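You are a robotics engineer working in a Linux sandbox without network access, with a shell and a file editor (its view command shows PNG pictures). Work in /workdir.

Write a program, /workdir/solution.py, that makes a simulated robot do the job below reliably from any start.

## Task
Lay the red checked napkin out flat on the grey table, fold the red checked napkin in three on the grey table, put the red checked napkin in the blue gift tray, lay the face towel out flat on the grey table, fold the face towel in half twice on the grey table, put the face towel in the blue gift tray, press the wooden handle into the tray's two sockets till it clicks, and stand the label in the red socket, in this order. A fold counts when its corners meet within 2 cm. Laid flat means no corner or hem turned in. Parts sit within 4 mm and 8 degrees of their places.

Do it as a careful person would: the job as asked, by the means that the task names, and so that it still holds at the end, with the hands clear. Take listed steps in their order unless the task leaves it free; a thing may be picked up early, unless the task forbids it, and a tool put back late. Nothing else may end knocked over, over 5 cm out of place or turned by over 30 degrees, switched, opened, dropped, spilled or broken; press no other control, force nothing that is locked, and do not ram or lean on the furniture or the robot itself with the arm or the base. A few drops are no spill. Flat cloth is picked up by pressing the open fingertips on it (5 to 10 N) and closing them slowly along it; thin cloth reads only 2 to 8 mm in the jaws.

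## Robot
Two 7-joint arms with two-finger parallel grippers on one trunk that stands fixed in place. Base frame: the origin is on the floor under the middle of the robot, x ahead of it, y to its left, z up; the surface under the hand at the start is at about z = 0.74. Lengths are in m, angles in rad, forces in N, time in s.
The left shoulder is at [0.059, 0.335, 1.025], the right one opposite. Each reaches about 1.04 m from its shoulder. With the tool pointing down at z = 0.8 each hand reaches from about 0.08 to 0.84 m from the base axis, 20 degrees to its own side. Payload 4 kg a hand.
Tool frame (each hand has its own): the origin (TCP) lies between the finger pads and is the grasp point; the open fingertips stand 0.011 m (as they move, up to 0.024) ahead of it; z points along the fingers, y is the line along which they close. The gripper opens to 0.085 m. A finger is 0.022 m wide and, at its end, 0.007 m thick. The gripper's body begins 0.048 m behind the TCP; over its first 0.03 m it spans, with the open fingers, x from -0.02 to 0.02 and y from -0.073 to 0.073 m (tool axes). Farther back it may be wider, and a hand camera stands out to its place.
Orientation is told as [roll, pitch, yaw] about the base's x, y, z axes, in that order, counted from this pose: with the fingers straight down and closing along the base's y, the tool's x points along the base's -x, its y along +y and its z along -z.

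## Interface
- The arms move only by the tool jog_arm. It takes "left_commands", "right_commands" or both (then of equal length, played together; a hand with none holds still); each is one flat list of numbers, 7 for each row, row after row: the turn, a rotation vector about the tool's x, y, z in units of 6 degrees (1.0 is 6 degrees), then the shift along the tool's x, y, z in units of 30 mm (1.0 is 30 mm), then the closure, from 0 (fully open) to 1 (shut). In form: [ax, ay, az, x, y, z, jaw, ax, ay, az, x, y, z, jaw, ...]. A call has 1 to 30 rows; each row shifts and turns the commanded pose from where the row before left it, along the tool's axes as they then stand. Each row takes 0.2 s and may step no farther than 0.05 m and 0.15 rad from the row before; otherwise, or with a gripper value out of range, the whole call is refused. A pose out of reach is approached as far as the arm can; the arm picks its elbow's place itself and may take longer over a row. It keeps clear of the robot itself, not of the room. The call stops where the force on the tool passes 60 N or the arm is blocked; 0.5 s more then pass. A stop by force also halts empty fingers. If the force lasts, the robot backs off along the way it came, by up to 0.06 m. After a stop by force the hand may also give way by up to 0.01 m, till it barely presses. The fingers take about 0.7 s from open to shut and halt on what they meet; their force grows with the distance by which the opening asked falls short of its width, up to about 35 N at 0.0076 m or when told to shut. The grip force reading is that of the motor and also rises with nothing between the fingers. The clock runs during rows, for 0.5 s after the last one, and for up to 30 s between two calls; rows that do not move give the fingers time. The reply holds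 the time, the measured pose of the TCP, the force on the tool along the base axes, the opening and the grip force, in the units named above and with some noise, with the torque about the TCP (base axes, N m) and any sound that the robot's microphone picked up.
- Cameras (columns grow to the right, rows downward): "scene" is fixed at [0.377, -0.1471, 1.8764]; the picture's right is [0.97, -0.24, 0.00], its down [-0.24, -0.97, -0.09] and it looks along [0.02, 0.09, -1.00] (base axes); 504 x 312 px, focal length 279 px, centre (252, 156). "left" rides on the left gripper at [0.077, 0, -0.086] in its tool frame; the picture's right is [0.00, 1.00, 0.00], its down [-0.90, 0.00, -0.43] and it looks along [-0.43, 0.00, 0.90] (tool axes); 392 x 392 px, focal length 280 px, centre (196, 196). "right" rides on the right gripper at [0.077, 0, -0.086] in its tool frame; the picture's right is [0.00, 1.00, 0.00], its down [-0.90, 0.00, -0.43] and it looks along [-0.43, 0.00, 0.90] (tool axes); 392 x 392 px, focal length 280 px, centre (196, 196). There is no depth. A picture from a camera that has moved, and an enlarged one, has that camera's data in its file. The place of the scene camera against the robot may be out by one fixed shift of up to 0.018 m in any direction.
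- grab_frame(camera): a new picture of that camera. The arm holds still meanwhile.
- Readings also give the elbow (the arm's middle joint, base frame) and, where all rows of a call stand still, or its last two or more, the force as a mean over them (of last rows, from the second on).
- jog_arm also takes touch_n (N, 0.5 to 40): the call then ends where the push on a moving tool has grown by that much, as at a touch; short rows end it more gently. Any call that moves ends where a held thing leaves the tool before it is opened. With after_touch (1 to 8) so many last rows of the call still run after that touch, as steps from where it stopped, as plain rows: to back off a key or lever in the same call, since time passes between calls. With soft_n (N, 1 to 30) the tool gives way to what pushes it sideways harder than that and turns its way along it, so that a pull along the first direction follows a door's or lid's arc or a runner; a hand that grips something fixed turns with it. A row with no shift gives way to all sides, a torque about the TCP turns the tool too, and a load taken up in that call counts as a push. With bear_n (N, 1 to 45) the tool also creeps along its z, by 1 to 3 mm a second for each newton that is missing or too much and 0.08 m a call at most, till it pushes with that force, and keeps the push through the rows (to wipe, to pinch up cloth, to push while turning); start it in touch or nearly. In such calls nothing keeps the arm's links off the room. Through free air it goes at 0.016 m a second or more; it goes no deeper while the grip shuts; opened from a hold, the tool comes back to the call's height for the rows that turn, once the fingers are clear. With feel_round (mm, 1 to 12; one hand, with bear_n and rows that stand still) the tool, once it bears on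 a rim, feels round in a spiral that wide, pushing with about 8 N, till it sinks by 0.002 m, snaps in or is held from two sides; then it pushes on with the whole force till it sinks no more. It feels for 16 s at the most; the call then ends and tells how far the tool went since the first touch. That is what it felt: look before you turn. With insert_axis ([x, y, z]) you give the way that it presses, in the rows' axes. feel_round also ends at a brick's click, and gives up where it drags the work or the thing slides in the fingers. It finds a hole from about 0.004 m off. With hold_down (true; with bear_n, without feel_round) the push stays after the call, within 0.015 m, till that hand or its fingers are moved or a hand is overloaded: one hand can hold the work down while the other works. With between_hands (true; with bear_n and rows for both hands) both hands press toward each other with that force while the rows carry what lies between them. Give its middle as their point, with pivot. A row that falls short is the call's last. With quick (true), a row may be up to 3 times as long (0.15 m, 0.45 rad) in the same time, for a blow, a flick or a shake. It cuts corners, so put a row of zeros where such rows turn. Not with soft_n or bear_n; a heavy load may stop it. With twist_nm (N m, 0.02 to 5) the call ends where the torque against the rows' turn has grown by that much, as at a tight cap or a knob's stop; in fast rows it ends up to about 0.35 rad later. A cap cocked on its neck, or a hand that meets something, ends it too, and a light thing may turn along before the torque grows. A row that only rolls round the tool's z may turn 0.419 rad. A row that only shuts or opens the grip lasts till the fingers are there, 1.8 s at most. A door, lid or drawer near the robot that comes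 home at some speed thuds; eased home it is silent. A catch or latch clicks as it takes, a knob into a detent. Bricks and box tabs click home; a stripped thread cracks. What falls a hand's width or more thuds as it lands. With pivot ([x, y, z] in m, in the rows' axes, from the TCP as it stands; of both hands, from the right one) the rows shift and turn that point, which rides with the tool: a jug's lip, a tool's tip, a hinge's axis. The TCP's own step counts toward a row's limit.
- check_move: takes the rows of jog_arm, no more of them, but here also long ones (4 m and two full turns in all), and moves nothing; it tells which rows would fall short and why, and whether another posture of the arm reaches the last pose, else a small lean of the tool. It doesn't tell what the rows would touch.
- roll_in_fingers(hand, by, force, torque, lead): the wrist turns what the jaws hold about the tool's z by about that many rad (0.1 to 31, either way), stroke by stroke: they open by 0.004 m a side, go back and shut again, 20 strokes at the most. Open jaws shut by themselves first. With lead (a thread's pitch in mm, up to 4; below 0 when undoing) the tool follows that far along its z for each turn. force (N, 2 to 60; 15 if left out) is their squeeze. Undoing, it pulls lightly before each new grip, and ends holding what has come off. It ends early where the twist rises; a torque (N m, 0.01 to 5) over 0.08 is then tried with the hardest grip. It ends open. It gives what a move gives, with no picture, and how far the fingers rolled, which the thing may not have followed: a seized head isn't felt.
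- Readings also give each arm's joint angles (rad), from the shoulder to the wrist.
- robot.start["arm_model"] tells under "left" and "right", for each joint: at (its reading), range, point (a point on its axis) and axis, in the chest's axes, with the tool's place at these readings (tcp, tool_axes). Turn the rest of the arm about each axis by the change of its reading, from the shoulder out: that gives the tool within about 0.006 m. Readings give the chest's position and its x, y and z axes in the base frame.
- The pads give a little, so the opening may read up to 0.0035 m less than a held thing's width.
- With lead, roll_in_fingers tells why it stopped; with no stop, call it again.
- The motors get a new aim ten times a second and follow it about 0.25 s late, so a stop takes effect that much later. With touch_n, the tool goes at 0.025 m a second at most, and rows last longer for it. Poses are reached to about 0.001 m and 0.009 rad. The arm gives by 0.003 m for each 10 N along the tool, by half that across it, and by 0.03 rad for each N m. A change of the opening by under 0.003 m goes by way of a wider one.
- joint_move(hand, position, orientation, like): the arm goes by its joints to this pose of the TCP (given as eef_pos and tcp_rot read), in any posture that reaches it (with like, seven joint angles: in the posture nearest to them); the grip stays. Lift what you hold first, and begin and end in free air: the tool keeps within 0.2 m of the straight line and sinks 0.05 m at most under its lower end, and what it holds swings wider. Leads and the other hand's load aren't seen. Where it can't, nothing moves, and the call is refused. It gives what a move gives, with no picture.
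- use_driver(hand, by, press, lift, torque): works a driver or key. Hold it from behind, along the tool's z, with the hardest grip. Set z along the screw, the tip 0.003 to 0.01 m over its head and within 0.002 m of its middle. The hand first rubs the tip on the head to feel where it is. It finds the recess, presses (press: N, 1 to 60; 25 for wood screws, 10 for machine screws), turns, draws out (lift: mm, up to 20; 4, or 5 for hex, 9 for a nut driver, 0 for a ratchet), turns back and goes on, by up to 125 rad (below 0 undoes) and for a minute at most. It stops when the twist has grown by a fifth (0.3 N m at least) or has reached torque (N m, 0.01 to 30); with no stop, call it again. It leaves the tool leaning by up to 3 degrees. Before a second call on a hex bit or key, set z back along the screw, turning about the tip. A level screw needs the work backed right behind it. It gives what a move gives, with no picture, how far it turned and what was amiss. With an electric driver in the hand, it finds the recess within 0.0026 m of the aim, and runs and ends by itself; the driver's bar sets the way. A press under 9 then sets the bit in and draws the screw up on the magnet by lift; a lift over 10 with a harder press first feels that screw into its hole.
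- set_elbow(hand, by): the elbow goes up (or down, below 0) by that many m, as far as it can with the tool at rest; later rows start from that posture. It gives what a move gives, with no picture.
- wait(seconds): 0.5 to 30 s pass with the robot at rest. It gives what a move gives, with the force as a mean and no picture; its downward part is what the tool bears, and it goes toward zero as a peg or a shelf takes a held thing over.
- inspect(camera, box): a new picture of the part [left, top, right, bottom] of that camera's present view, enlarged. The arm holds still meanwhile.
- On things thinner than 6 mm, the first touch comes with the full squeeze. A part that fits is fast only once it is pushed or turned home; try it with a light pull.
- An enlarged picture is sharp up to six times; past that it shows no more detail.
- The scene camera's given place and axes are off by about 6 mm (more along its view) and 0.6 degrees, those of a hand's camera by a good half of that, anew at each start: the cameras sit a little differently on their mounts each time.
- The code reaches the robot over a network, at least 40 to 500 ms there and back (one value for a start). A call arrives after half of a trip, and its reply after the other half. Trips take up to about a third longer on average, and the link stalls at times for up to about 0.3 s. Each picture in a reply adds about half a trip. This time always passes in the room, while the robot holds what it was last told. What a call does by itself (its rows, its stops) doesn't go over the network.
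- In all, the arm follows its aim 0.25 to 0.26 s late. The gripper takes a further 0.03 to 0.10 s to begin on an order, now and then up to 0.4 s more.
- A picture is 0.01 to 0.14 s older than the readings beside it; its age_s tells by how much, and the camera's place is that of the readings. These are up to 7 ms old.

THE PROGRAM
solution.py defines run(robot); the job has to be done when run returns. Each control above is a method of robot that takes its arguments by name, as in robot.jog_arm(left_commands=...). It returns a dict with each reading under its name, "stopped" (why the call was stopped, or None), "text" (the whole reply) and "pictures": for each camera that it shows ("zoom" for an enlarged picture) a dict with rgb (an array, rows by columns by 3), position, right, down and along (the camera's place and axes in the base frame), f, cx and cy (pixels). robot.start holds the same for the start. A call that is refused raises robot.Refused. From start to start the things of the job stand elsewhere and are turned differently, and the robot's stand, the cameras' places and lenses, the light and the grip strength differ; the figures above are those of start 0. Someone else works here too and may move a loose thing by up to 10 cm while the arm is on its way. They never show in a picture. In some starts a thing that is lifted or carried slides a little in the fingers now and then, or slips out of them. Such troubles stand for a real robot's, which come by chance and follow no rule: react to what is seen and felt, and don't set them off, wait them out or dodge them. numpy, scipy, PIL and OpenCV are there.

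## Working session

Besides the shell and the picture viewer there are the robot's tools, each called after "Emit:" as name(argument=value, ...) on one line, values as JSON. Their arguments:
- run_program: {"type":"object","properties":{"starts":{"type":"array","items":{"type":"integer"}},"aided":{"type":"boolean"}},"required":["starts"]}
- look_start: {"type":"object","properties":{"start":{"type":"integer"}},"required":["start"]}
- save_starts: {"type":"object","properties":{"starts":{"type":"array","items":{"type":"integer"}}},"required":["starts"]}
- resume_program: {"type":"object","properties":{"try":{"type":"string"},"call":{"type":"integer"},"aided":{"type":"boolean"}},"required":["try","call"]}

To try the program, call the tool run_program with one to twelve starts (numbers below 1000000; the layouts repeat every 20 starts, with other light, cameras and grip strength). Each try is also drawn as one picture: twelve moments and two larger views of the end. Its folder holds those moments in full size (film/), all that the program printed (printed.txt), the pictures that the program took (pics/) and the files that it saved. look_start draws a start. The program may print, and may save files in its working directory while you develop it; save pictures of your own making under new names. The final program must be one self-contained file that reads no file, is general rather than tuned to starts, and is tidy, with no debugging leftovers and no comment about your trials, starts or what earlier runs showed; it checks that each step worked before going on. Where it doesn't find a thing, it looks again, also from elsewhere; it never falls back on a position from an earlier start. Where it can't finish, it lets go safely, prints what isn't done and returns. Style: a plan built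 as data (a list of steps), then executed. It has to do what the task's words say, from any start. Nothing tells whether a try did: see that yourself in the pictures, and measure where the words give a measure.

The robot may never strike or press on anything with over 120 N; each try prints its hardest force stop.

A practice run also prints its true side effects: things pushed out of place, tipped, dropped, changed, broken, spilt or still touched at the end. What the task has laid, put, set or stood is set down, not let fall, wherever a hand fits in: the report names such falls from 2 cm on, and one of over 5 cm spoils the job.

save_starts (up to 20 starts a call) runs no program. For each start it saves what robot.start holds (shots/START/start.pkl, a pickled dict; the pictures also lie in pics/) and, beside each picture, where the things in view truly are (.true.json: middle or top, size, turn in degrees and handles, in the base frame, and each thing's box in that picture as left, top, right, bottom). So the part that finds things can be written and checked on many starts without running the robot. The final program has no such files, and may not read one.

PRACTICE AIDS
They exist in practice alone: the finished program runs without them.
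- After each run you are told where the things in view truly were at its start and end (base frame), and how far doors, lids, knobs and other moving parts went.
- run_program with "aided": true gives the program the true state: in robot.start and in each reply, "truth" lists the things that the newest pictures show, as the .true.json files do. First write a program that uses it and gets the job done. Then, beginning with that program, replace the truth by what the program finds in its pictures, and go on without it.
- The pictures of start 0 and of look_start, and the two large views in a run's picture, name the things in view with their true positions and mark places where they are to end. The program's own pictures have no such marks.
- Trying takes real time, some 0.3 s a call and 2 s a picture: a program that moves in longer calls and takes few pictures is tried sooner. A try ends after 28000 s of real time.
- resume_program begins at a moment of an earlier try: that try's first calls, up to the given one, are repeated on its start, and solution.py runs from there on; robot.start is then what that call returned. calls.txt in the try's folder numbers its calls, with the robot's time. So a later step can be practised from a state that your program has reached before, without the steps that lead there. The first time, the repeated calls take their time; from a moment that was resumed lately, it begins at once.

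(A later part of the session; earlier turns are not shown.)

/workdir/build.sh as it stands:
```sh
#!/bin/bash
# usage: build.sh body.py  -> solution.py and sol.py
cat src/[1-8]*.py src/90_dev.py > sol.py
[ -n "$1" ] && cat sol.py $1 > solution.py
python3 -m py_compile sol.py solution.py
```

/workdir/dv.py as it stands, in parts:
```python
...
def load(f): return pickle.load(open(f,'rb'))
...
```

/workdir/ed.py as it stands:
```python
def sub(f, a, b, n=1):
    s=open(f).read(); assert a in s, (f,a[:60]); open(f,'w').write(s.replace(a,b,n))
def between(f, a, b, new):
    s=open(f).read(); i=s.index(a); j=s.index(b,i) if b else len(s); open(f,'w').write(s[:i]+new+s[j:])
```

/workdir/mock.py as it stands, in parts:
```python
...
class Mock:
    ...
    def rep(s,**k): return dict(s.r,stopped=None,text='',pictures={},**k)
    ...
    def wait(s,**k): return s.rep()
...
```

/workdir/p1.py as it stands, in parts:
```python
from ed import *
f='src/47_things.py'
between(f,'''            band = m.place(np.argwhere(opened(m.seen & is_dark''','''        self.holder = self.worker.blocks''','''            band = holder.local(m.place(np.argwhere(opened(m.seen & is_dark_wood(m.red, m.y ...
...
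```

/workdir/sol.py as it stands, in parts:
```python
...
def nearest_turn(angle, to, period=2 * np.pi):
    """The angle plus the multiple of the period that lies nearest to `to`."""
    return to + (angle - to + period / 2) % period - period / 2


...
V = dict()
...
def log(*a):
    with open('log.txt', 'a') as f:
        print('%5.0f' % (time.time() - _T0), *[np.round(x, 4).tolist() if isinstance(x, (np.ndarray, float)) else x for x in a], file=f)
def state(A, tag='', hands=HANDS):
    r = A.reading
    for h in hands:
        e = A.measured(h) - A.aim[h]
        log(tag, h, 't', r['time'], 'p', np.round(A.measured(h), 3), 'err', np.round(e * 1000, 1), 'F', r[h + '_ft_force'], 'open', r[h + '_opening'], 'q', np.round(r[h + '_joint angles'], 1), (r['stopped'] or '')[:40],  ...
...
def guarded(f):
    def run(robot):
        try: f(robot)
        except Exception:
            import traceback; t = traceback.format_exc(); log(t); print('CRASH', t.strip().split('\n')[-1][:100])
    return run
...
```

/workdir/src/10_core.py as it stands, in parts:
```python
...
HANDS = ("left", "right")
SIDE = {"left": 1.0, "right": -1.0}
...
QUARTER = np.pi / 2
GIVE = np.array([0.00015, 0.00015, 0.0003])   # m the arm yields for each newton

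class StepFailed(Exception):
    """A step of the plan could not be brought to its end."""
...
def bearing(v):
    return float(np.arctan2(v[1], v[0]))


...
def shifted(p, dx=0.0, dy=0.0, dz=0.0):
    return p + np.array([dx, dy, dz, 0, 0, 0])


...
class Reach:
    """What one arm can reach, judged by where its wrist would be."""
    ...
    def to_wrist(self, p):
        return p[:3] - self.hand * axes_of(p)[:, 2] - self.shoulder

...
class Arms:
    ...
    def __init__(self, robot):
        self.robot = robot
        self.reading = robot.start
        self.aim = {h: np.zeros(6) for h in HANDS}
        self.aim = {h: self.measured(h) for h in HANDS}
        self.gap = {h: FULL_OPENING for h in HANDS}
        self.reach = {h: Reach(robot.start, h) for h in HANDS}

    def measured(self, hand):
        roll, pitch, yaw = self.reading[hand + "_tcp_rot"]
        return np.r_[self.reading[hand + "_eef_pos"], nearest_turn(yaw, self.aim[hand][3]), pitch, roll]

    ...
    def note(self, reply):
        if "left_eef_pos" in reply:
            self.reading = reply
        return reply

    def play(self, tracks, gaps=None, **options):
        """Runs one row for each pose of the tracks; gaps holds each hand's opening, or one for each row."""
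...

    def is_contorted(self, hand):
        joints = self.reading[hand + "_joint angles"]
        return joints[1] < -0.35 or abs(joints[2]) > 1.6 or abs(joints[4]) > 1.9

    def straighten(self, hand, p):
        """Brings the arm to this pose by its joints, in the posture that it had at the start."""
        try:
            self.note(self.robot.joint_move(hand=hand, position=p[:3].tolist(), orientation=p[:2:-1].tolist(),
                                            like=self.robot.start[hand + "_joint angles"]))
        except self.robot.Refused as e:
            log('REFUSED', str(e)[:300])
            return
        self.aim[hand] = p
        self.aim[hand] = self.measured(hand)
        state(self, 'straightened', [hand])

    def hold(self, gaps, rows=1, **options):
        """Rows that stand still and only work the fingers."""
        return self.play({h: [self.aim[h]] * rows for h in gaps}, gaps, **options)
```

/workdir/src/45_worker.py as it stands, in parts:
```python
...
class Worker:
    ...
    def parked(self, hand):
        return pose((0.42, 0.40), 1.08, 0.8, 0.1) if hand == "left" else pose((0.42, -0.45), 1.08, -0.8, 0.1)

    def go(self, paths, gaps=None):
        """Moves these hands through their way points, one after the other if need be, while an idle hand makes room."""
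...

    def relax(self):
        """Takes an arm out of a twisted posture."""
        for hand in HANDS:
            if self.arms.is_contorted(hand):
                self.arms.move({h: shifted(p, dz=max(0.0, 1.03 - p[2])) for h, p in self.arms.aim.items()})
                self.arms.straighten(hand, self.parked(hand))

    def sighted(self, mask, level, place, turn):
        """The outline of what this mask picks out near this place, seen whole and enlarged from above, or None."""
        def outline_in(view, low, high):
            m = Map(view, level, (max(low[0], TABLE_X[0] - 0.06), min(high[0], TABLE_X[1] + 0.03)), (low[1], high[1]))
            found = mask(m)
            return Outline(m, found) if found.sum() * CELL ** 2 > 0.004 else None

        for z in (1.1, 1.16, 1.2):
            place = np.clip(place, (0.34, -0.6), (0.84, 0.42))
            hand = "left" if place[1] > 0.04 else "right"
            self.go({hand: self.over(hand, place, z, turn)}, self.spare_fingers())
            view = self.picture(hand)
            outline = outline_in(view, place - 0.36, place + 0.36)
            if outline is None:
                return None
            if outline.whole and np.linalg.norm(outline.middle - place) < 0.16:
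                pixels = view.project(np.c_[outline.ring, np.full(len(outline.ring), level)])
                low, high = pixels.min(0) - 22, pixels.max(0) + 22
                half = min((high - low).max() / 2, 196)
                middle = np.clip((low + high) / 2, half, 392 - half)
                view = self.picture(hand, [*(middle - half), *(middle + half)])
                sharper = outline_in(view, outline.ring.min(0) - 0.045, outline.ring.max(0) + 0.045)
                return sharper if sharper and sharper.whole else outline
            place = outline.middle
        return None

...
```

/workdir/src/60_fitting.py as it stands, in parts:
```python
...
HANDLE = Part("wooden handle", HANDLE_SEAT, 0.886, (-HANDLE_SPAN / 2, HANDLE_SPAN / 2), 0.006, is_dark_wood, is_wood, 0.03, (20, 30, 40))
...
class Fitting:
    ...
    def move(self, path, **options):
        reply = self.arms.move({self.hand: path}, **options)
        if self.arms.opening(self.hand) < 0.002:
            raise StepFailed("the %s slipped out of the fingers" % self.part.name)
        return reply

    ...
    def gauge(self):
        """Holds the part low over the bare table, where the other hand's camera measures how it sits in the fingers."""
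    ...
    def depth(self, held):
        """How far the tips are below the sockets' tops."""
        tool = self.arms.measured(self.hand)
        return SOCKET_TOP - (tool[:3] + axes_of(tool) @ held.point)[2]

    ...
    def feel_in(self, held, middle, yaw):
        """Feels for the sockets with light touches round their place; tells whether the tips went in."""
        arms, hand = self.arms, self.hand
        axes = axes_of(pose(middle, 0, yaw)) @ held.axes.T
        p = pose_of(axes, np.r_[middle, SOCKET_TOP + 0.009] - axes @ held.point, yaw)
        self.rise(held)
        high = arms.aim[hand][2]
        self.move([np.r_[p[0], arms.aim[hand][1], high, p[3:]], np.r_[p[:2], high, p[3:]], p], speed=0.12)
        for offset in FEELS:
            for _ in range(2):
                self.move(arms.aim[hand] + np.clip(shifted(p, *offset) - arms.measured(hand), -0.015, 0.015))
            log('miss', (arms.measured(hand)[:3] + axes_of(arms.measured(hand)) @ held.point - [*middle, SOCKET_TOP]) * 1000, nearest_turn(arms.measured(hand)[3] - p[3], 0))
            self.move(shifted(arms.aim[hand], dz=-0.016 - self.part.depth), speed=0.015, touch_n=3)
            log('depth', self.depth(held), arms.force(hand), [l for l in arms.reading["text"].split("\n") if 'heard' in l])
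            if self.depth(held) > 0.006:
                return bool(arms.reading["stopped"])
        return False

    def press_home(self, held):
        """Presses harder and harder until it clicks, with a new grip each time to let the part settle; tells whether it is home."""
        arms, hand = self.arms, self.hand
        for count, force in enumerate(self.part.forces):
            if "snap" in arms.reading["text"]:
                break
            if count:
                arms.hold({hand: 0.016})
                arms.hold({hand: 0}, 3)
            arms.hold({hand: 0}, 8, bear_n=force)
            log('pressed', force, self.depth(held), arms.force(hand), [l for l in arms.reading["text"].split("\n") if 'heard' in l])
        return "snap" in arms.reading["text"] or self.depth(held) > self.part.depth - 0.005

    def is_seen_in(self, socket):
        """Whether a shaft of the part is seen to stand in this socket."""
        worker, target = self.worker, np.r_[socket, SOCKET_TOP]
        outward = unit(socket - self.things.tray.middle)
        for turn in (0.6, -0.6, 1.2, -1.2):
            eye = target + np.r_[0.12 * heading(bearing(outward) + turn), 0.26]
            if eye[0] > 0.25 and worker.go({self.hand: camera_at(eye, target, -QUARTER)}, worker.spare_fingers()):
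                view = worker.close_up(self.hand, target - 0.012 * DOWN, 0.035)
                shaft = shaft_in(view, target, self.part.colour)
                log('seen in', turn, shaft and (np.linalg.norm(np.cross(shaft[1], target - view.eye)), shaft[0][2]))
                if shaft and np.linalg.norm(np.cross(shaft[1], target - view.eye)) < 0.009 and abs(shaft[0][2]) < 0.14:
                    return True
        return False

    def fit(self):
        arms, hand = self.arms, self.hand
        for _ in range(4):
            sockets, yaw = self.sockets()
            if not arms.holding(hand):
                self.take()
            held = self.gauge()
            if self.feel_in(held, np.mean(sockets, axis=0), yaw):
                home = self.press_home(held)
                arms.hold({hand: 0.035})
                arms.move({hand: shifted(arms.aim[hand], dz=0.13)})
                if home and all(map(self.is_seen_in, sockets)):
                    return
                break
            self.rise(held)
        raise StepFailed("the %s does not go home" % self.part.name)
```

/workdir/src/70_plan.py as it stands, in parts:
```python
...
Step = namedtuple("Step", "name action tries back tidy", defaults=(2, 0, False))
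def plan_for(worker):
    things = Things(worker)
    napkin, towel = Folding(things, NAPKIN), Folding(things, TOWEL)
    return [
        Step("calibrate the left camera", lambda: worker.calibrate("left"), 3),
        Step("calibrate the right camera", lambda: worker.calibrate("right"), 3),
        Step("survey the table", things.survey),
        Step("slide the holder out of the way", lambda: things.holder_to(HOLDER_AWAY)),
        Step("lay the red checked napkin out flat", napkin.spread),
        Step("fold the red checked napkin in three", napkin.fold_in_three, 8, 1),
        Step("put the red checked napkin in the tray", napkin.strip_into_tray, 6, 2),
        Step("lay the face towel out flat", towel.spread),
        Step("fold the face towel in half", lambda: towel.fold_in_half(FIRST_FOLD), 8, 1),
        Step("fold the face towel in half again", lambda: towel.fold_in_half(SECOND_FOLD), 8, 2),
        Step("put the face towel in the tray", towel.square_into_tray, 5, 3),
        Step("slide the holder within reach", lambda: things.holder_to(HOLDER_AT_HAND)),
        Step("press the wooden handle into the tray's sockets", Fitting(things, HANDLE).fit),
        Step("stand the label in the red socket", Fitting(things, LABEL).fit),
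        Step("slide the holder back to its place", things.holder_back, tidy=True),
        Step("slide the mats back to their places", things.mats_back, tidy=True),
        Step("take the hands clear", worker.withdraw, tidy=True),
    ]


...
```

```bash
cd /workdir; cp -r src old/src_028; cat > p2.py <<'E'
from ed import *
f='src/10_core.py'
sub(f,'''GIVE = np.array''','''EASY_POSTURE = np.array([-0.5, 0.3, -0.4, 1.5, 0.1, 1.5, 2.5])      # joint angles with the elbow up and the wrist free to wind
GIVE = np.array''')
sub(f,'''        self.reach = {h: Reach(robot.start, h) for h in HANDS}
''','''        self.reach = {h: Reach(robot.start, h) for h in HANDS}
        self.clicks = 0                       # heard so far
''')
sub(f,'''            self.reading = reply
        return reply''','''            self.reading = reply
        self.clicks += any("heard" in line and "snap" in line for line in reply["text"].splitlines())
        if 'heard' in reply["text"]: log('#heard', [l for l in reply["text"].splitlines() if 'heard' in l])
        return reply''')
between(f,'''    def is_contorted(self, hand):''','''    def hold(self''','''    def is_contorted(self, hand):
        joints, p = self.reading[hand + "_joint angles"], self.aim[hand]
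        winding = np.pi - SIDE[hand] * (p[3] - bearing(self.reach[hand].to_wrist(p)))
        return joints[1] < -0.35 or abs(joints[2]) > 1.6 or abs(joints[4]) > 1.9 or abs(joints[6] - winding) > np.pi

    def straighten(self, hand, p):
        """Brings the arm to this pose by its joints, in its easy posture, if there is a way."""
        try:
            self.note(self.robot.joint_move(hand=hand, position=p[:3].tolist(), orientation=p[:2:-1].tolist(), like=EASY_POSTURE.tolist()))
        except self.robot.Refused as e:
            log('#REFUSED', str(e)[:300])
            return
        self.aim[hand] = p
        self.aim[hand] = self.measured(hand)
        state(self, 'straightened', [hand])

''')
f='src/45_worker.py'
between(f,'''    def relax(self):''','''    def sighted''','''    def relax(self, hands=()):
        """Brings these arms, and any that is twisted, into their easy posture."""
        for hand in HANDS:
            if hand in hands or self.arms.is_contorted(hand):
                self.arms.move({h: shifted(p, dz=max(0.0, 1.03 - p[2])) for h, p in self.arms.aim.items()})
                self.arms.straighten(hand, self.parked(hand))

    def get_ready(self):
        self.relax(HANDS)
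        if any(map(self.arms.is_contorted, HANDS)):
            self.go({h: shifted(self.parked(h), *self.chance.uniform(-0.05, 0.1, 3)) for h in HANDS})
            raise StepFailed("an arm stays twisted")

''')
f='src/47_things.py'
sub(f,'''        for _ in range(4):
            strays =''','''        if not self.mat_homes:
            return
        for _ in range(4):
            strays =''')
f='src/60_fitting.py'
between(f,'''    def press_home(self, held):''','''    def is_seen_in''','''    def press_home(self, held, clicks):
        """Presses the part in, harder and with a new grip for as long as no click is heard; tells whether it is home."""
        arms, hand = self.arms, self.hand
        for count, force in enumerate(self.part.forces):
            if count:
                arms.hold({hand: 0.016})
                arms.hold({hand: 0}, 3)
            arms.hold({hand: 0}, 8, bear_n=force)
            log('pressed', force, self.depth(held), arms.force(hand))
            if arms.clicks > clicks:
                return True
        return self.depth(held) > self.part.depth - 0.005

''')
sub(f,'''"""Whether a shaft of the part is seen to stand in this socket."""''','''"""Whether the part's straight shaft is seen to stand in this socket."""''')
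sub(f,'''            held = self.gauge()
''','''            held, clicks = self.gauge(), arms.clicks
''')
sub(f,'''self.press_home(held)
''','''self.press_home(held, clicks)
''')
sub(f,'''if home and all(map(self.is_seen_in, sockets)):''','''if home and (self.part is HANDLE or self.is_seen_in(*sockets)):''')
sub(f,''', arms.force(hand), [l for l in arms.reading["text"].split("\\n") if 'heard' in l])''',''', arms.force(hand))''')
f='src/70_plan.py'
sub(f,'''        Step("calibrate the left''','''        Step("bring the arms into their easy posture", worker.get_ready, 4),
        Step("calibrate the left''')
E
cat ed.py; python3 p2.py; cat > body.py <<'E'
def adjusted(W, plan):
    V.update(limit=2000, mat=0.012, record=True)
    return plan
run=guarded(run)
E
cat body_mock.py; sed -n 1,200p mock.py | head -n 70; grep -h "heard" runs/02[5-8]_start*/log.txt | grep -o "heard.*" | sort | uniq -c
```

```text
def sub(f, a, b, n=1):
    s=open(f).read(); assert a in s, (f,a[:60]); open(f,'w').write(s.replace(a,b,n))
def between(f, a, b, new):
    s=open(f).read(); i=s.index(a); j=s.index(b,i) if b else len(s); open(f,'w').write(s[:i]+new+s[j:])
def adjusted(W, plan):
    V.update(limit=2000, mat=0.025, record=True)
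    T=plan[2].action.__self__; W.lane=-0.125
    T.tray=Block((0.5,-0.415),0,*TRAY_SIZE); T.find_tray=lambda: T.tray
    Folding.check_shape0=Folding.check_shape
    def cs(self,slack=0):
        try: self.check_shape0(slack)
        except StepFailed as e: print(e)
    Folding.check_shape=cs
    import os
    return [s._replace(tries=1) for s in (plan[4:7] if os.environ.get('N') else plan[7:11])]+plan[-1:]
"""Dry run: replays kinematics only, with stored pictures, to catch coding errors."""
import sys,pickle,numpy as np,os,glob,runpy,json
from scipy.spatial.transform import Rotation as R
class Refused(Exception): pass
D=np.diag([-1.,1,-1])
class Mock:
    Refused=Refused
    def __init__(s,k,views):
        s.start=pickle.load(open(f'/workdir/shots/{k}/start.pkl','rb')); s.r={a:b for a,b in s.start.items() if a!='pictures'}
        T=json.load(open(glob.glob(f'/workdir/shots/{k}/pics/*scene.true.json')[0])); s.start['truth']=s.r['truth']=T
        s.views=views; s.n=0; s.k=0
    def rep(s,**k): return dict(s.r,stopped=None,text='',pictures={},**k)
    def jog_arm(s,**k):
        for h in ('left','right'):
            if h+'_commands' not in k: continue
            rows=np.reshape(k[h+'_commands'],(-1,7)); assert 0<len(rows)<=30
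            p=np.array(s.r[h+'_eef_pos']); M=R.from_euler('xyz',s.r[h+'_tcp_rot']).as_matrix()@D; q=3 if k.get('quick') else 1
            for r in rows:
                assert np.linalg.norm(r[3:6])*.03<=.05*q and np.linalg.norm(r[:3])*.10472<=.15*q and 0<=r[6]<=1,(h,r)
                p=p+M@r[3:6]*.03; M=M@R.from_rotvec(r[:3]*.10472).as_matrix()
            s.r[h+'_eef_pos']=p.tolist(); s.r[h+'_tcp_rot']=R.from_matrix(M@D).as_euler('xyz').tolist(); s.r[h+'_opening']=max(0.009,0.0853*(1-r[6]))
        return s.rep()
    def wait(s,**k): return s.rep()
    def grab_frame(s,camera):
        r=s.rep()
        if camera=='scene': r['pictures']={'scene':s.start['pictures']['scene']}; return r
        s.k+=1; r['pictures']={camera:s.pic()}; return r
    def pic(s):
        v=pickle.load(open(s.views[s.k%len(s.views)],'rb'))[0]
        return dict(rgb=v['rgb'],position=v['eye'],right=v['axes'][:,0],down=v['axes'][:,1],along=v['axes'][:,2],f=v['f'],cx=v['centre'][0]+.5,cy=v['centre'][1]+.5)
    def inspect(s,camera,box):
        r=s.rep(); r['pictures']={'zoom':s.pic()}; return r
views=[os.path.abspath(f) for f in sys.argv[2:]]
os.makedirs('/tmp/mock',exist_ok=True); os.chdir('/tmp/mock'); [os.remove(f) for f in glob.glob('*')]
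G={'__name__':'sol'}; exec(compile(open('/workdir/solution.py').read(),'solution.py','exec'),G)
if os.environ.get('FLAT'): G['Spreading'].is_flat=G['Spreading'].is_in_lane=lambda s,o,*a:True
G['run'](Mock(int(sys.argv[1]),views))
      7 heard: snap']
```

```bash
cd /workdir; sed -i 's/plan\[2\]/plan[3]/; s/plan\[4:7\]/plan[5:8]/; s/plan\[7:11\]/plan[8:12]/' body_mock.py; ./build.sh body_mock.py; FLAT=1 python3 mock.py 0 runs/017_start0/v006.pkl 2>&1 | tail -n 5;  N=1 FLAT=1 python3 mock.py 0 runs/017_start11/v018.pkl 2>&1 | tail -n 5; ./build.sh body.py; cat > t27.py <<'E'
from sol import *
import glob
s=pickle.load(open('shots/0/start.pkl','rb'))
for h in HANDS:
    R=Reach(s,h); ds=[]
    for f in sorted(glob.glob('runs/028_start10[134]/v*.pkl')):
        r=pickle.load(open(f,'rb'))[1]
        roll,pitch,yaw=r[h+'_tcp_rot']; p=np.r_[r[h+'_eef_pos'],nearest_turn(yaw,SIDE[h]*1.5),pitch,roll]
        ds.append(r[h+'_joint angles'][6]-(np.pi-SIDE[h]*(p[3]-bearing(R.to_wrist(p)))))
    print(h,np.round(ds,1).tolist())
E
python3 t27.py
```

```text
the corners of the face towel do not meet
the corners of the face towel do not meet
the corners of the face towel do not meet
Could not put the face towel in the tray: the face towel hangs over the tray's rim.
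Not done: put the face towel in the tray.
    ~~~~~~~~~~~~~~~~~~~~^^^^^^^^^^^^^^^^^^^^^^^^^
  File "solution.py", line 219, in straighten
    self.note(self.robot.joint_move(hand=hand, position=p[:3].tolist(), orientation=p[:2:-1].tolist(), like=EASY_POSTURE.tolist()))
              ^^^^^^^^^^^^^^^^^^^^^
AttributeError: 'Mock' object has no attribute 'joint_move'
left [-0.5, -0.5, -0.6, -0.3, -0.2, -0.5, 0.3, 0.3, 0.3, 0.3, 0.3, 0.3, 0.3, 0.3, 0.3, 0.3, -0.3, -0.3, -0.3, -0.4, -0.4, -0.4, -0.4, -0.3, -0.3, -0.3, -0.3, -0.3, -0.3, -0.3, -0.3, -0.3, -0.3, -0.3, -0.3, -0.3, -0.3, -0.3, -0.3, -0.7, -0.7, -0.3, -0.3, -0.3, -0.3, -0.3, -0.3, -0.3, -0.3, -0.3, -0.3, -0.3, -0.3, -0.3, -0.4, -0.3, -0.2, -0.3, -0.0, 0.1, 1.3, 0.6, 0.6, 0.3, 0.3, 0.3, 0.3, 0.3, 0.3, 0.3, 0.3, -0.0, -0.0, -0.0, -0.1, -0.1, -0.1, -0.2, -0.1, -0.1, -0.1, -0.1, -0.1, -0.1, -0.1, -0.0, -0.0, -0.0, -0.0, -0.0, -0.0, -0.0, -0.0, -0.7, -0.7, -0.8, -0.8, -0.4, -0.4, -0.4, -0.4, -0.4, -0.4, -0.4, -0.4, -0.4, -0.4, -0.4, -0.4, -0.4, -0.4, -0.4, -0.5, -0.2, -0.1, -0.3, 0.0, 0.2, 1.2, 0.6, 0.6, 0.3, 0.3, 0.3, 0.3, 0.3, 0.3, 0.3, 0.3, -0.0, -0.0, -0.0, 0.1, 0.1, 0.1, 0.1, 0.1, 0.1, 0.1, 0.1, 0.1, 0.2, 0.2, 0.2, 0.1, 0.1, 0.1, 0.1, 0.1, 0.2, 0.1, 0.1, 0.1, 0.1, 0.1, 0.1, 0.1, 0.1, 0.2, 0.2, 0.2, 0.2, 0.2, 0.1, 0.1, 0.1, 0.2, 0.1, 0.1, 0.1, 0.1, 0.1, 0.1, 0.1, 0.1, 0.2, 0.2, 0.2, 0.2, 0.2, 0.1, 0.1, 0.1, 0.2, 0.2, 0.2, 0.1, 0.1, 0.1, 0.1, 0.1, 0.1, 0.2, 0.2, 0.2, 0.2, 0.2, 0.1]
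right [-0.3, -0.3, -0.3, -0.3, -0.3, -0.3, -0.3, -0.3, -0.4, -0.3, -0.5, -0.2, -0.0, -0.5, -0.1, -0.1, -0.2, -0.2, -0.2, -0.2, -0.2, -0.2, -0.2, -0.3, -0.3, -0.5, -0.5, -0.5, -0.5, -0.4, -0.4, -0.4, -0.4, -0.6, -0.6, -0.4, -0.4, -0.6, -0.6, -0.6, -0.6, -0.4, -0.7, -0.3, -0.8, -0.5, -0.5, -0.6, -0.5, -0.5, -0.4, -0.4, -0.3, -0.3, -0.6, -0.3, -0.3, -0.3, -0.3, -0.3, -0.3, -0.3, -0.3, -0.4, -0.3, -0.5, -0.2, -0.0, -0.6, -0.2, -0.2, -0.4, -0.4, -0.4, -0.6, -0.6, -0.6, -0.6, -0.5, -0.5, -0.5, -0.4, -0.4, -0.4, -0.4, -0.3, -0.3, -0.3, -0.3, -0.5, -0.5, -0.3, -0.3, -0.4, -0.4, -0.4, -0.4, -0.3, -0.5, -0.4, -0.3, -0.2, -0.2, -0.2, -0.2, -0.4, -0.4, -0.4, -0.3, -0.3, -0.3, -0.3, -0.3, -5.7, -5.7, -5.7, -5.7, -5.7, -5.7, -5.8, -5.8, -5.5, -5.4, -5.2, -5.2, -5.2, -5.2, -5.1, -5.1, -5.2, -5.2, -5.3, -5.4, -5.4, -5.4, -5.3, -5.3, -5.3, -5.3, -5.3, -5.3, -5.4, -5.4, -5.4, -5.4, -5.4, -5.2, -5.2, -5.3, -5.4, -5.4, -5.4, -5.3, -5.3, -5.3, -5.3, -5.3, -5.3, -5.4, -5.4, -5.4, -5.4, -5.4, -5.2, -5.2, -5.2, -5.4, -5.4, -5.4, -5.3, -5.3, -5.3, -5.3, -5.3, -5.3, -5.4, -5.4, -5.4, -5.4, -5.4, -5.3, -5.3, -5.3, -5.4, -5.4, -5.4, -5.3, -5.3, -5.3, -5.3, -5.3, -5.3, -5.4, -5.4, -5.4, -5.4, -5.4, -5.4]
```

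```bash
cd /workdir; python3 - <<'E'
from ed import *
sub('mock.py',"    def wait(s","    def joint_move(s,hand,position,orientation,like): s.r[hand+'_eef_pos']=position; s.r[hand+'_tcp_rot']=orientation; return s.rep()\n    def wait(s")
E
./build.sh body_mock.py;  N=1 FLAT=1 python3 mock.py 0 runs/017_start11/v018.pkl 2>&1 | tail -n 5; ./build.sh body.py
```

```text
the corners of the red checked napkin do not meet
the corners of the red checked napkin do not meet
Could not put the red checked napkin in the tray: the red checked napkin hangs over the tray's rim.
Not done: put the red checked napkin in the tray.
```

Emit:
run_program(starts=[120,121,122,104,125,127,130,131,132,134,136,137])

```text
start 120: the program ran to its end; ended at 1322 s after 669 calls; force stops 0; side effects: none; picture: runs/029_start120/film.png
truly, at the start (base frame, m): red checked napkin middle [0.412, 0.218, 0.767]; grey table top [0.605, -0.1, 0.74], turned -90.0 degrees; blue gift tray top [0.5, -0.415, 0.743], turned -90.0 degrees; face towel middle [0.636, 0.221, 0.76]; label middle [0.584, 0.062, 0.79], turned -76.0 degrees; tray handle middle [0.62, -0.093, 0.819], turned -76.0 degrees; trimmings holder middle [0.617, -0.069, 0.752], turned -76.0 degrees; gift tray middle [0.492, -0.415, 0.769], turned -90.0 degrees; woven table mat middle [0.394, 0.215, 0.741], turned -89.0 degrees; woven table mat middle [0.631, 0.247, 0.741], turned -86.0 degrees
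truly, at the end (base frame, m): red checked napkin middle [0.477, -0.39, 0.748]; grey table top [0.605, -0.1, 0.74], turned -90.0 degrees; blue gift tray top [0.497, -0.408, 0.743], turned -91.0 degrees; face towel middle [0.506, -0.402, 0.761]; label middle [0.313, -0.404, 0.813], turned -90.0 degrees; tray handle middle [0.497, -0.408, 0.834], turned -91.0 degrees; gift tray middle [0.489, -0.408, 0.769], turned -91.0 degrees; woven table mat middle [0.394, 0.215, 0.741], turned -89.0 degrees; woven table mat middle [0.633, 0.245, 0.741], turned -84.0 degrees

start 121: the program ran to its end; ended at 1017 s after 537 calls; force stops 0; side effects: none; picture: runs/029_start121/film.png
truly, at the start (base frame, m): red checked napkin middle [0.41, 0.22, 0.767]; grey table top [0.605, -0.1, 0.74], turned -90.0 degrees; blue gift tray top [0.5, -0.415, 0.743], turned -90.0 degrees; face towel middle [0.636, 0.224, 0.761]; label middle [0.631, 0.026, 0.79], turned -80.0 degrees; tray handle middle [0.655, -0.131, 0.819], turned -80.0 degrees; woven table mat middle [0.403, 0.22, 0.741], turned -96.0 degrees; woven table mat middle [0.625, 0.217, 0.741], turned -93.0 degrees; trimmings holder middle [0.654, -0.107, 0.752], turned -80.0 degrees; gift tray middle [0.492, -0.415, 0.769], turned -90.0 degrees; woven caddy middle [0.84, 0.39, 0.795], turned -86.0 degrees
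truly, at the end (base frame, m): red checked napkin middle [0.475, -0.393, 0.747]; grey table top [0.605, -0.1, 0.74], turned -90.0 degrees; blue gift tray top [0.498, -0.404, 0.743], turned -92.0 degrees; face towel middle [0.501, -0.405, 0.758]; label middle [0.314, -0.399, 0.813], turned -92.0 degrees; tray handle middle [0.498, -0.404, 0.834], turned -92.0 degrees; gift tray middle [0.49, -0.404, 0.769], turned -92.0 degrees; woven table mat middle [0.403, 0.22, 0.741], turned -96.0 degrees; woven table mat middle [0.625, 0.217, 0.741], turned -93.0 degrees

start 122: the program ran to its end; ended at 1173 s after 633 calls; force stops 0; side effects: none; picture: runs/029_start122/film.png
truly, at the start (base frame, m): red checked napkin middle [0.416, 0.217, 0.766]; grey table top [0.605, -0.1, 0.74], turned -90.0 degrees; blue gift tray top [0.5, -0.415, 0.743], turned -90.0 degrees; face towel middle [0.636, 0.221, 0.759]; label middle [0.664, 0.011, 0.79], turned -66.0 degrees; tray handle middle [0.726, -0.136, 0.819], turned -66.0 degrees; woven table mat middle [0.387, 0.156, 0.741], turned -88.0 degrees; woven table mat middle [0.649, 0.163, 0.741], turned -98.0 degrees; gift tray middle [0.492, -0.415, 0.769], turned -90.0 degrees; trimmings holder middle [0.719, -0.113, 0.752], turned -66.0 degrees
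truly, at the end (base frame, m): red checked napkin middle [0.478, -0.398, 0.748]; grey table top [0.605, -0.1, 0.74], turned -90.0 degrees; blue gift tray top [0.497, -0.408, 0.743], turned -92.0 degrees; face towel middle [0.503, -0.419, 0.76]; label middle [0.667, 0.012, 0.79], turned -53.0 degrees; tray handle middle [0.439, -0.096, 0.814], turned -91.0 degrees; gift tray middle [0.489, -0.408, 0.769], turned -92.0 degrees; woven table mat middle [0.387, 0.156, 0.741], turned -88.0 degrees
Could not press the wooden handle into the tray's sockets: the wooden handle is not to be seen in the fingers.
Could not press the wooden handle into the tray's sockets: the wooden handle is not to be had from the holder.
Not done: press the wooden handle into the tray's sockets; stand the label in the red socket.

start 104: the program ran to its end; ended at 2075 s after 1001 calls; force stops 0; side effects: none; picture: runs/029_start104/film.png
truly, at the start (base frame, m): red checked napkin middle [0.412, 0.219, 0.768]; grey table top [0.605, -0.1, 0.74], turned -90.0 degrees; blue gift tray top [0.5, -0.415, 0.743], turned -90.0 degrees; face towel middle [0.636, 0.223, 0.76]; label middle [0.588, 0.031, 0.79], turned -76.0 degrees; tray handle middle [0.623, -0.124, 0.819], turned -76.0 degrees; woven table mat middle [0.398, 0.238, 0.741], turned -82.0 degrees; gift tray middle [0.492, -0.415, 0.769], turned -90.0 degrees; woven table mat middle [0.648, 0.201, 0.741], turned -81.0 degrees; trimmings holder middle [0.62, -0.1, 0.752], turned -76.0 degrees
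truly, at the end (base frame, m): red checked napkin middle [0.479, -0.395, 0.749]; grey table top [0.605, -0.1, 0.74], turned -90.0 degrees; blue gift tray top [0.496, -0.403, 0.743], turned -93.0 degrees; face towel middle [0.636, 0.223, 0.76]; label middle [0.582, 0.036, 0.79], turned -75.0 degrees; tray handle middle [0.619, -0.124, 0.818], turned -76.0 degrees; gift tray middle [0.488, -0.403, 0.769], turned -93.0 degrees; woven table mat middle [0.399, 0.238, 0.741], turned -82.0 degrees
Could not fold the red checked napkin in three: the corners of the red checked napkin do not meet.
Could not put the red checked napkin in the tray: the corners of the red checked napkin do not meet.
Could not lay the face towel out flat: the face towel does not come to lie flat.
Not done: lay the face towel out flat; fold the face towel in half; fold the face towel in half again; put the face towel in the tray; slide the holder within reach; press the wooden handle into the tray's sockets; stand the label in the red socket.

start 125: the program ran to its end; ended at 1147 s after 573 calls; force stops 0; side effects: none; picture: runs/029_start125/film.png
truly, at the start (base frame, m): red checked napkin middle [0.413, 0.225, 0.768]; grey table top [0.605, -0.1, 0.74], turned -90.0 degrees; blue gift tray top [0.5, -0.415, 0.743], turned -90.0 degrees; face towel middle [0.636, 0.222, 0.76]; label middle [0.663, 0.042, 0.79], turned -114.0 degrees; tray handle middle [0.597, -0.102, 0.819], turned -114.0 degrees; woven table mat middle [0.595, 0.257, 0.741], turned -91.0 degrees; woven table mat middle [0.383, 0.155, 0.741], turned -89.0 degrees; gift tray middle [0.492, -0.415, 0.769], turned -90.0 degrees; trimmings holder middle [0.609, -0.081, 0.752], turned -114.0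 degrees
truly, at the end (base frame, m): red checked napkin middle [0.487, -0.405, 0.748]; grey table top [0.605, -0.1, 0.74], turned -90.0 degrees; blue gift tray top [0.497, -0.406, 0.743], turned -91.0 degrees; face towel middle [0.505, -0.412, 0.759]; label middle [0.312, -0.402, 0.813], turned -90.0 degrees; tray handle middle [0.497, -0.406, 0.834], turned -91.0 degrees; gift tray middle [0.489, -0.406, 0.769], turned -91.0 degrees; woven table mat middle [0.59, 0.252, 0.741], turned -89.0 degrees; woven table mat middle [0.381, 0.158, 0.741], turned -88.0 degrees

start 127: the program ran to its end; ended at 1112 s after 614 calls; force stops 0; side effects: none; picture: runs/029_start127/film.png
truly, at the start (base frame, m): red checked napkin middle [0.401, 0.225, 0.764]; grey table top [0.605, -0.1, 0.74], turned -90.0 degrees; blue gift tray top [0.5, -0.415, 0.743], turned -90.0 degrees; face towel middle [0.636, 0.224, 0.762]; label middle [0.648, 0.065, 0.79], turned -92.0 degrees; tray handle middle [0.638, -0.094, 0.819], turned -92.0 degrees; woven table mat middle [0.387, 0.127, 0.741], turned -90.0 degrees; woven table mat middle [0.651, 0.221, 0.741], turned -98.0 degrees; trimmings holder middle [0.642, -0.07, 0.752], turned -92.0 degrees; gift tray middle [0.492, -0.415, 0.769], turned -90.0 degrees
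truly, at the end (base frame, m): red checked napkin middle [0.484, -0.402, 0.748]; grey table top [0.605, -0.1, 0.74], turned -90.0 degrees; blue gift tray top [0.5, -0.411, 0.743], turned -92.0 degrees; face towel middle [0.502, -0.412, 0.762]; label middle [0.316, -0.405, 0.813], turned -90.0 degrees; tray handle middle [0.5, -0.411, 0.834], turned -92.0 degrees; gift tray middle [0.492, -0.411, 0.769], turned -92.0 degrees; woven table mat middle [0.387, 0.128, 0.741], turned -90.0 degrees; woven table mat middle [0.651, 0.223, 0.741], turned -98.0 degrees

start 130: the program ran to its end; ended at 880 s after 477 calls; force stops 0; side effects: none; picture: runs/029_start130/film.png
truly, at the start (base frame, m): red checked napkin middle [0.405, 0.227, 0.764]; grey table top [0.605, -0.1, 0.74], turned -90.0 degrees; blue gift tray top [0.5, -0.415, 0.743], turned -90.0 degrees; face towel middle [0.636, 0.223, 0.759]; label middle [0.565, 0.017, 0.79], turned -86.0 degrees; tray handle middle [0.572, -0.142, 0.819], turned -86.0 degrees; woven table mat middle [0.643, 0.23, 0.741], turned -81.0 degrees; woven table mat middle [0.389, 0.226, 0.741], turned -94.0 degrees; trimmings holder middle [0.573, -0.117, 0.752], turned -86.0 degrees; gift tray middle [0.492, -0.415, 0.769], turned -90.0 degrees
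truly, at the end (base frame, m): red checked napkin middle [0.487, -0.398, 0.747]; grey table top [0.605, -0.1, 0.74], turned -90.0 degrees; blue gift tray top [0.498, -0.408, 0.743], turned -91.0 degrees; face towel middle [0.511, -0.414, 0.761]; label middle [0.313, -0.403, 0.813], turned -90.0 degrees; tray handle middle [0.498, -0.408, 0.834], turned -91.0 degrees; gift tray middle [0.49, -0.408, 0.769], turned -91.0 degrees; woven table mat middle [0.389, 0.226, 0.741], turned -94.0 degrees; woven table mat middle [0.644, 0.231, 0.741], turned -80.0 degrees

start 131: the program ran to its end; ended at 1099 s after 545 calls; force stops 0; side effects: none; picture: runs/029_start131/film.png
truly, at the start (base frame, m): red checked napkin middle [0.412, 0.22, 0.769]; grey table top [0.605, -0.1, 0.74], turned -90.0 degrees; blue gift tray top [0.5, -0.415, 0.743], turned -90.0 degrees; face towel middle [0.636, 0.224, 0.762]; label middle [0.628, 0.027, 0.79], turned -95.0 degrees; tray handle middle [0.611, -0.13, 0.819], turned -95.0 degrees; trimmings holder middle [0.616, -0.107, 0.752], turned -95.0 degrees; woven table mat middle [0.393, 0.189, 0.741], turned -97.0 degrees; woven table mat middle [0.618, 0.228, 0.741], turned -86.0 degrees; gift tray middle [0.492, -0.415, 0.769], turned -90.0 degrees; woven caddy middle [0.84, 0.39, 0.795], turned -86.0 degrees
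truly, at the end (base frame, m): red checked napkin middle [0.477, -0.401, 0.746]; grey table top [0.605, -0.1, 0.74], turned -90.0 degrees; blue gift tray top [0.498, -0.406, 0.743], turned -92.0 degrees; face towel middle [0.501, -0.407, 0.759]; label middle [0.313, -0.4, 0.813], turned -92.0 degrees; tray handle middle [0.498, -0.406, 0.834], turned -92.0 degrees; gift tray middle [0.49, -0.406, 0.769], turned -92.0 degrees; woven table mat middle [0.394, 0.189, 0.741], turned -97.0 degrees; woven table mat middle [0.615, 0.233, 0.741], turned -85.0 degrees

start 132: the program ran to its end; ended at 860 s after 447 calls; force stops 0; side effects: none; picture: runs/029_start132/film.png
truly, at the start (base frame, m): red checked napkin middle [0.412, 0.22, 0.766]; grey table top [0.605, -0.1, 0.74], turned -90.0 degrees; blue gift tray top [0.5, -0.415, 0.743], turned -90.0 degrees; face towel middle [0.635, 0.224, 0.761]; label middle [0.728, 0.026, 0.79], turned -92.0 degrees; tray handle middle [0.719, -0.133, 0.819], turned -92.0 degrees; gift tray middle [0.492, -0.415, 0.769], turned -90.0 degrees; woven table mat middle [0.402, 0.135, 0.741], turned -89.0 degrees; woven table mat middle [0.621, 0.204, 0.741], turned -85.0 degrees; trimmings holder middle [0.723, -0.109, 0.752], turned -92.0 degrees
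truly, at the end (base frame, m): red checked napkin middle [0.475, -0.393, 0.747]; grey table top [0.605, -0.1, 0.74], turned -90.0 degrees; blue gift tray top [0.495, -0.408, 0.743], turned -92.0 degrees; face towel middle [0.497, -0.411, 0.758]; label middle [0.311, -0.402, 0.813], turned -90.0 degrees; tray handle middle [0.495, -0.408, 0.834], turned -92.0 degrees; gift tray middle [0.487, -0.408, 0.769], turned -92.0 degrees; woven table mat middle [0.401, 0.142, 0.741], turned -87.0 degrees; woven table mat middle [0.618, 0.201, 0.741], turned -85.0 degrees

start 134: the program ran to its end; ended at 1667 s after 914 calls; force stops 0; side effects: none; picture: runs/029_start134/film.png
truly, at the start (base frame, m): red checked napkin middle [0.419, 0.216, 0.768]; grey table top [0.605, -0.1, 0.74], turned -90.0 degrees; blue gift tray top [0.5, -0.415, 0.743], turned -90.0 degrees; face towel middle [0.636, 0.22, 0.761]; tray handle middle [0.726, -0.118, 0.819], turned -80.0 degrees; woven table mat middle [0.402, 0.222, 0.741], turned -93.0 degrees; woven table mat middle [0.649, 0.208, 0.741], turned -77.0 degrees; gift tray middle [0.492, -0.415, 0.769], turned -90.0 degrees; trimmings holder middle [0.725, -0.093, 0.752], turned -80.0 degrees
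truly, at the end (base frame, m): red checked napkin middle [0.483, -0.388, 0.747]; grey table top [0.605, -0.1, 0.74], turned -90.0 degrees; blue gift tray top [0.497, -0.404, 0.743], turned -93.0 degrees; face towel middle [0.514, -0.411, 0.759]; label middle [0.605, 0.029, 0.79], turned -18.0 degrees; tray handle middle [0.599, -0.117, 0.758], turned -36.0 degrees; gift tray middle [0.489, -0.404, 0.769], turned -93.0 degrees; woven table mat middle [0.402, 0.222, 0.741], turned -93.0 degrees
Could not put the red checked napkin in the tray: the corners of the red checked napkin do not meet.
Could not fold the red checked napkin in three: the red checked napkin slipped out of the fingers.
Could not fold the face towel in half again: the corners of the face towel do not meet.
Could not press the wooden handle into the tray's sockets: the wooden handle is not to be had from the holder.
Could not press the wooden handle into the tray's sockets: the wooden handle is not to be had from the holder.
Could not slide the holder back to its place: the holder does not slide to where it should.
Not done: press the wooden handle into the tray's sockets; stand the label in the red socket; slide the holder back to its place.

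start 136: the program ran to its end; ended at 798 s after 391 calls; force stops 0; side effects: none; picture: runs/029_start136/film.png
truly, at the start (base frame, m): red checked napkin middle [0.412, 0.22, 0.766]; grey table top [0.605, -0.1, 0.74], turned -90.0 degrees; blue gift tray top [0.5, -0.415, 0.743], turned -90.0 degrees; face towel middle [0.631, 0.221, 0.759]; label middle [0.577, 0.041, 0.79], turned -99.0 degrees; tray handle middle [0.55, -0.116, 0.819], turned -99.0 degrees; woven table mat middle [0.411, 0.194, 0.741], turned -89.0 degrees; woven table mat middle [0.662, 0.226, 0.741], turned -94.0 degrees; trimmings holder middle [0.557, -0.093, 0.752], turned -99.0 degrees; gift tray middle [0.492, -0.415, 0.769], turned -90.0 degrees
truly, at the end (base frame, m): red checked napkin middle [0.488, -0.395, 0.751]; grey table top [0.605, -0.1, 0.74], turned -90.0 degrees; blue gift tray top [0.498, -0.408, 0.743], turned -92.0 degrees; face towel middle [0.468, -0.122, 0.748]; label middle [0.581, 0.045, 0.79], turned -93.0 degrees; tray handle middle [0.547, -0.116, 0.818], turned -99.0 degrees; gift tray middle [0.49, -0.407, 0.769], turned -92.0 degrees; woven table mat middle [0.411, 0.194, 0.741], turned -89.0 degrees
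Could not fold the face towel in half: the face towel is not to be pinched with all its layers.
Could not fold the face towel in half: the face towel is not to be pinched with all its layers.
Could not fold the face towel in half: the face towel is not to be pinched with all its layers.
Could not fold the face towel in half: the face towel is not to be pinched with all its layers.
Could not fold the face towel in half: the face towel is not to be pinched with all its layers.
Could not fold the face towel in half: the face towel is not to be pinched with all its layers.
Could not fold the face towel in half: the face towel is not to be pinched with all its layers.
Could not fold the face towel in half: the face towel is not to be pinched with all its layers.
Not done: fold the face towel in half; fold the face towel in half again; put the face towel in the tray; slide the holder within reach; press the wooden handle into the tray's sockets; stand the label in the red socket.

start 137: the program ran to its end; ended at 871 s after 469 calls; force stops 0; side effects: none; picture: runs/029_start137/film.png
truly, at the start (base frame, m): red checked napkin middle [0.412, 0.218, 0.77]; grey table top [0.605, -0.1, 0.74], turned -90.0 degrees; blue gift tray top [0.5, -0.415, 0.743], turned -90.0 degrees; face towel middle [0.635, 0.224, 0.761]; label middle [0.631, 0.038, 0.79], turned -100.0 degrees; tray handle middle [0.602, -0.119, 0.819], turned -100.0 degrees; trimmings holder middle [0.609, -0.095, 0.752], turned -100.0 degrees; woven table mat middle [0.406, 0.152, 0.741], turned -89.0 degrees; woven table mat middle [0.628, 0.195, 0.741], turned -97.0 degrees; gift tray middle [0.492, -0.415, 0.769], turned -90.0 degrees
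truly, at the end (base frame, m): red checked napkin middle [0.479, -0.399, 0.746]; grey table top [0.605, -0.1, 0.74], turned -90.0 degrees; blue gift tray top [0.499, -0.406, 0.743], turned -92.0 degrees; face towel middle [0.5, -0.406, 0.762]; label middle [0.314, -0.401, 0.813], turned -90.0 degrees; tray handle middle [0.499, -0.406, 0.834], turned -92.0 degrees; gift tray middle [0.491, -0.406, 0.769], turned -92.0 degrees; woven table mat middle [0.406, 0.154, 0.741], turned -89.0 degrees; woven table mat middle [0.628, 0.195, 0.741], turned -97.0 degrees
```

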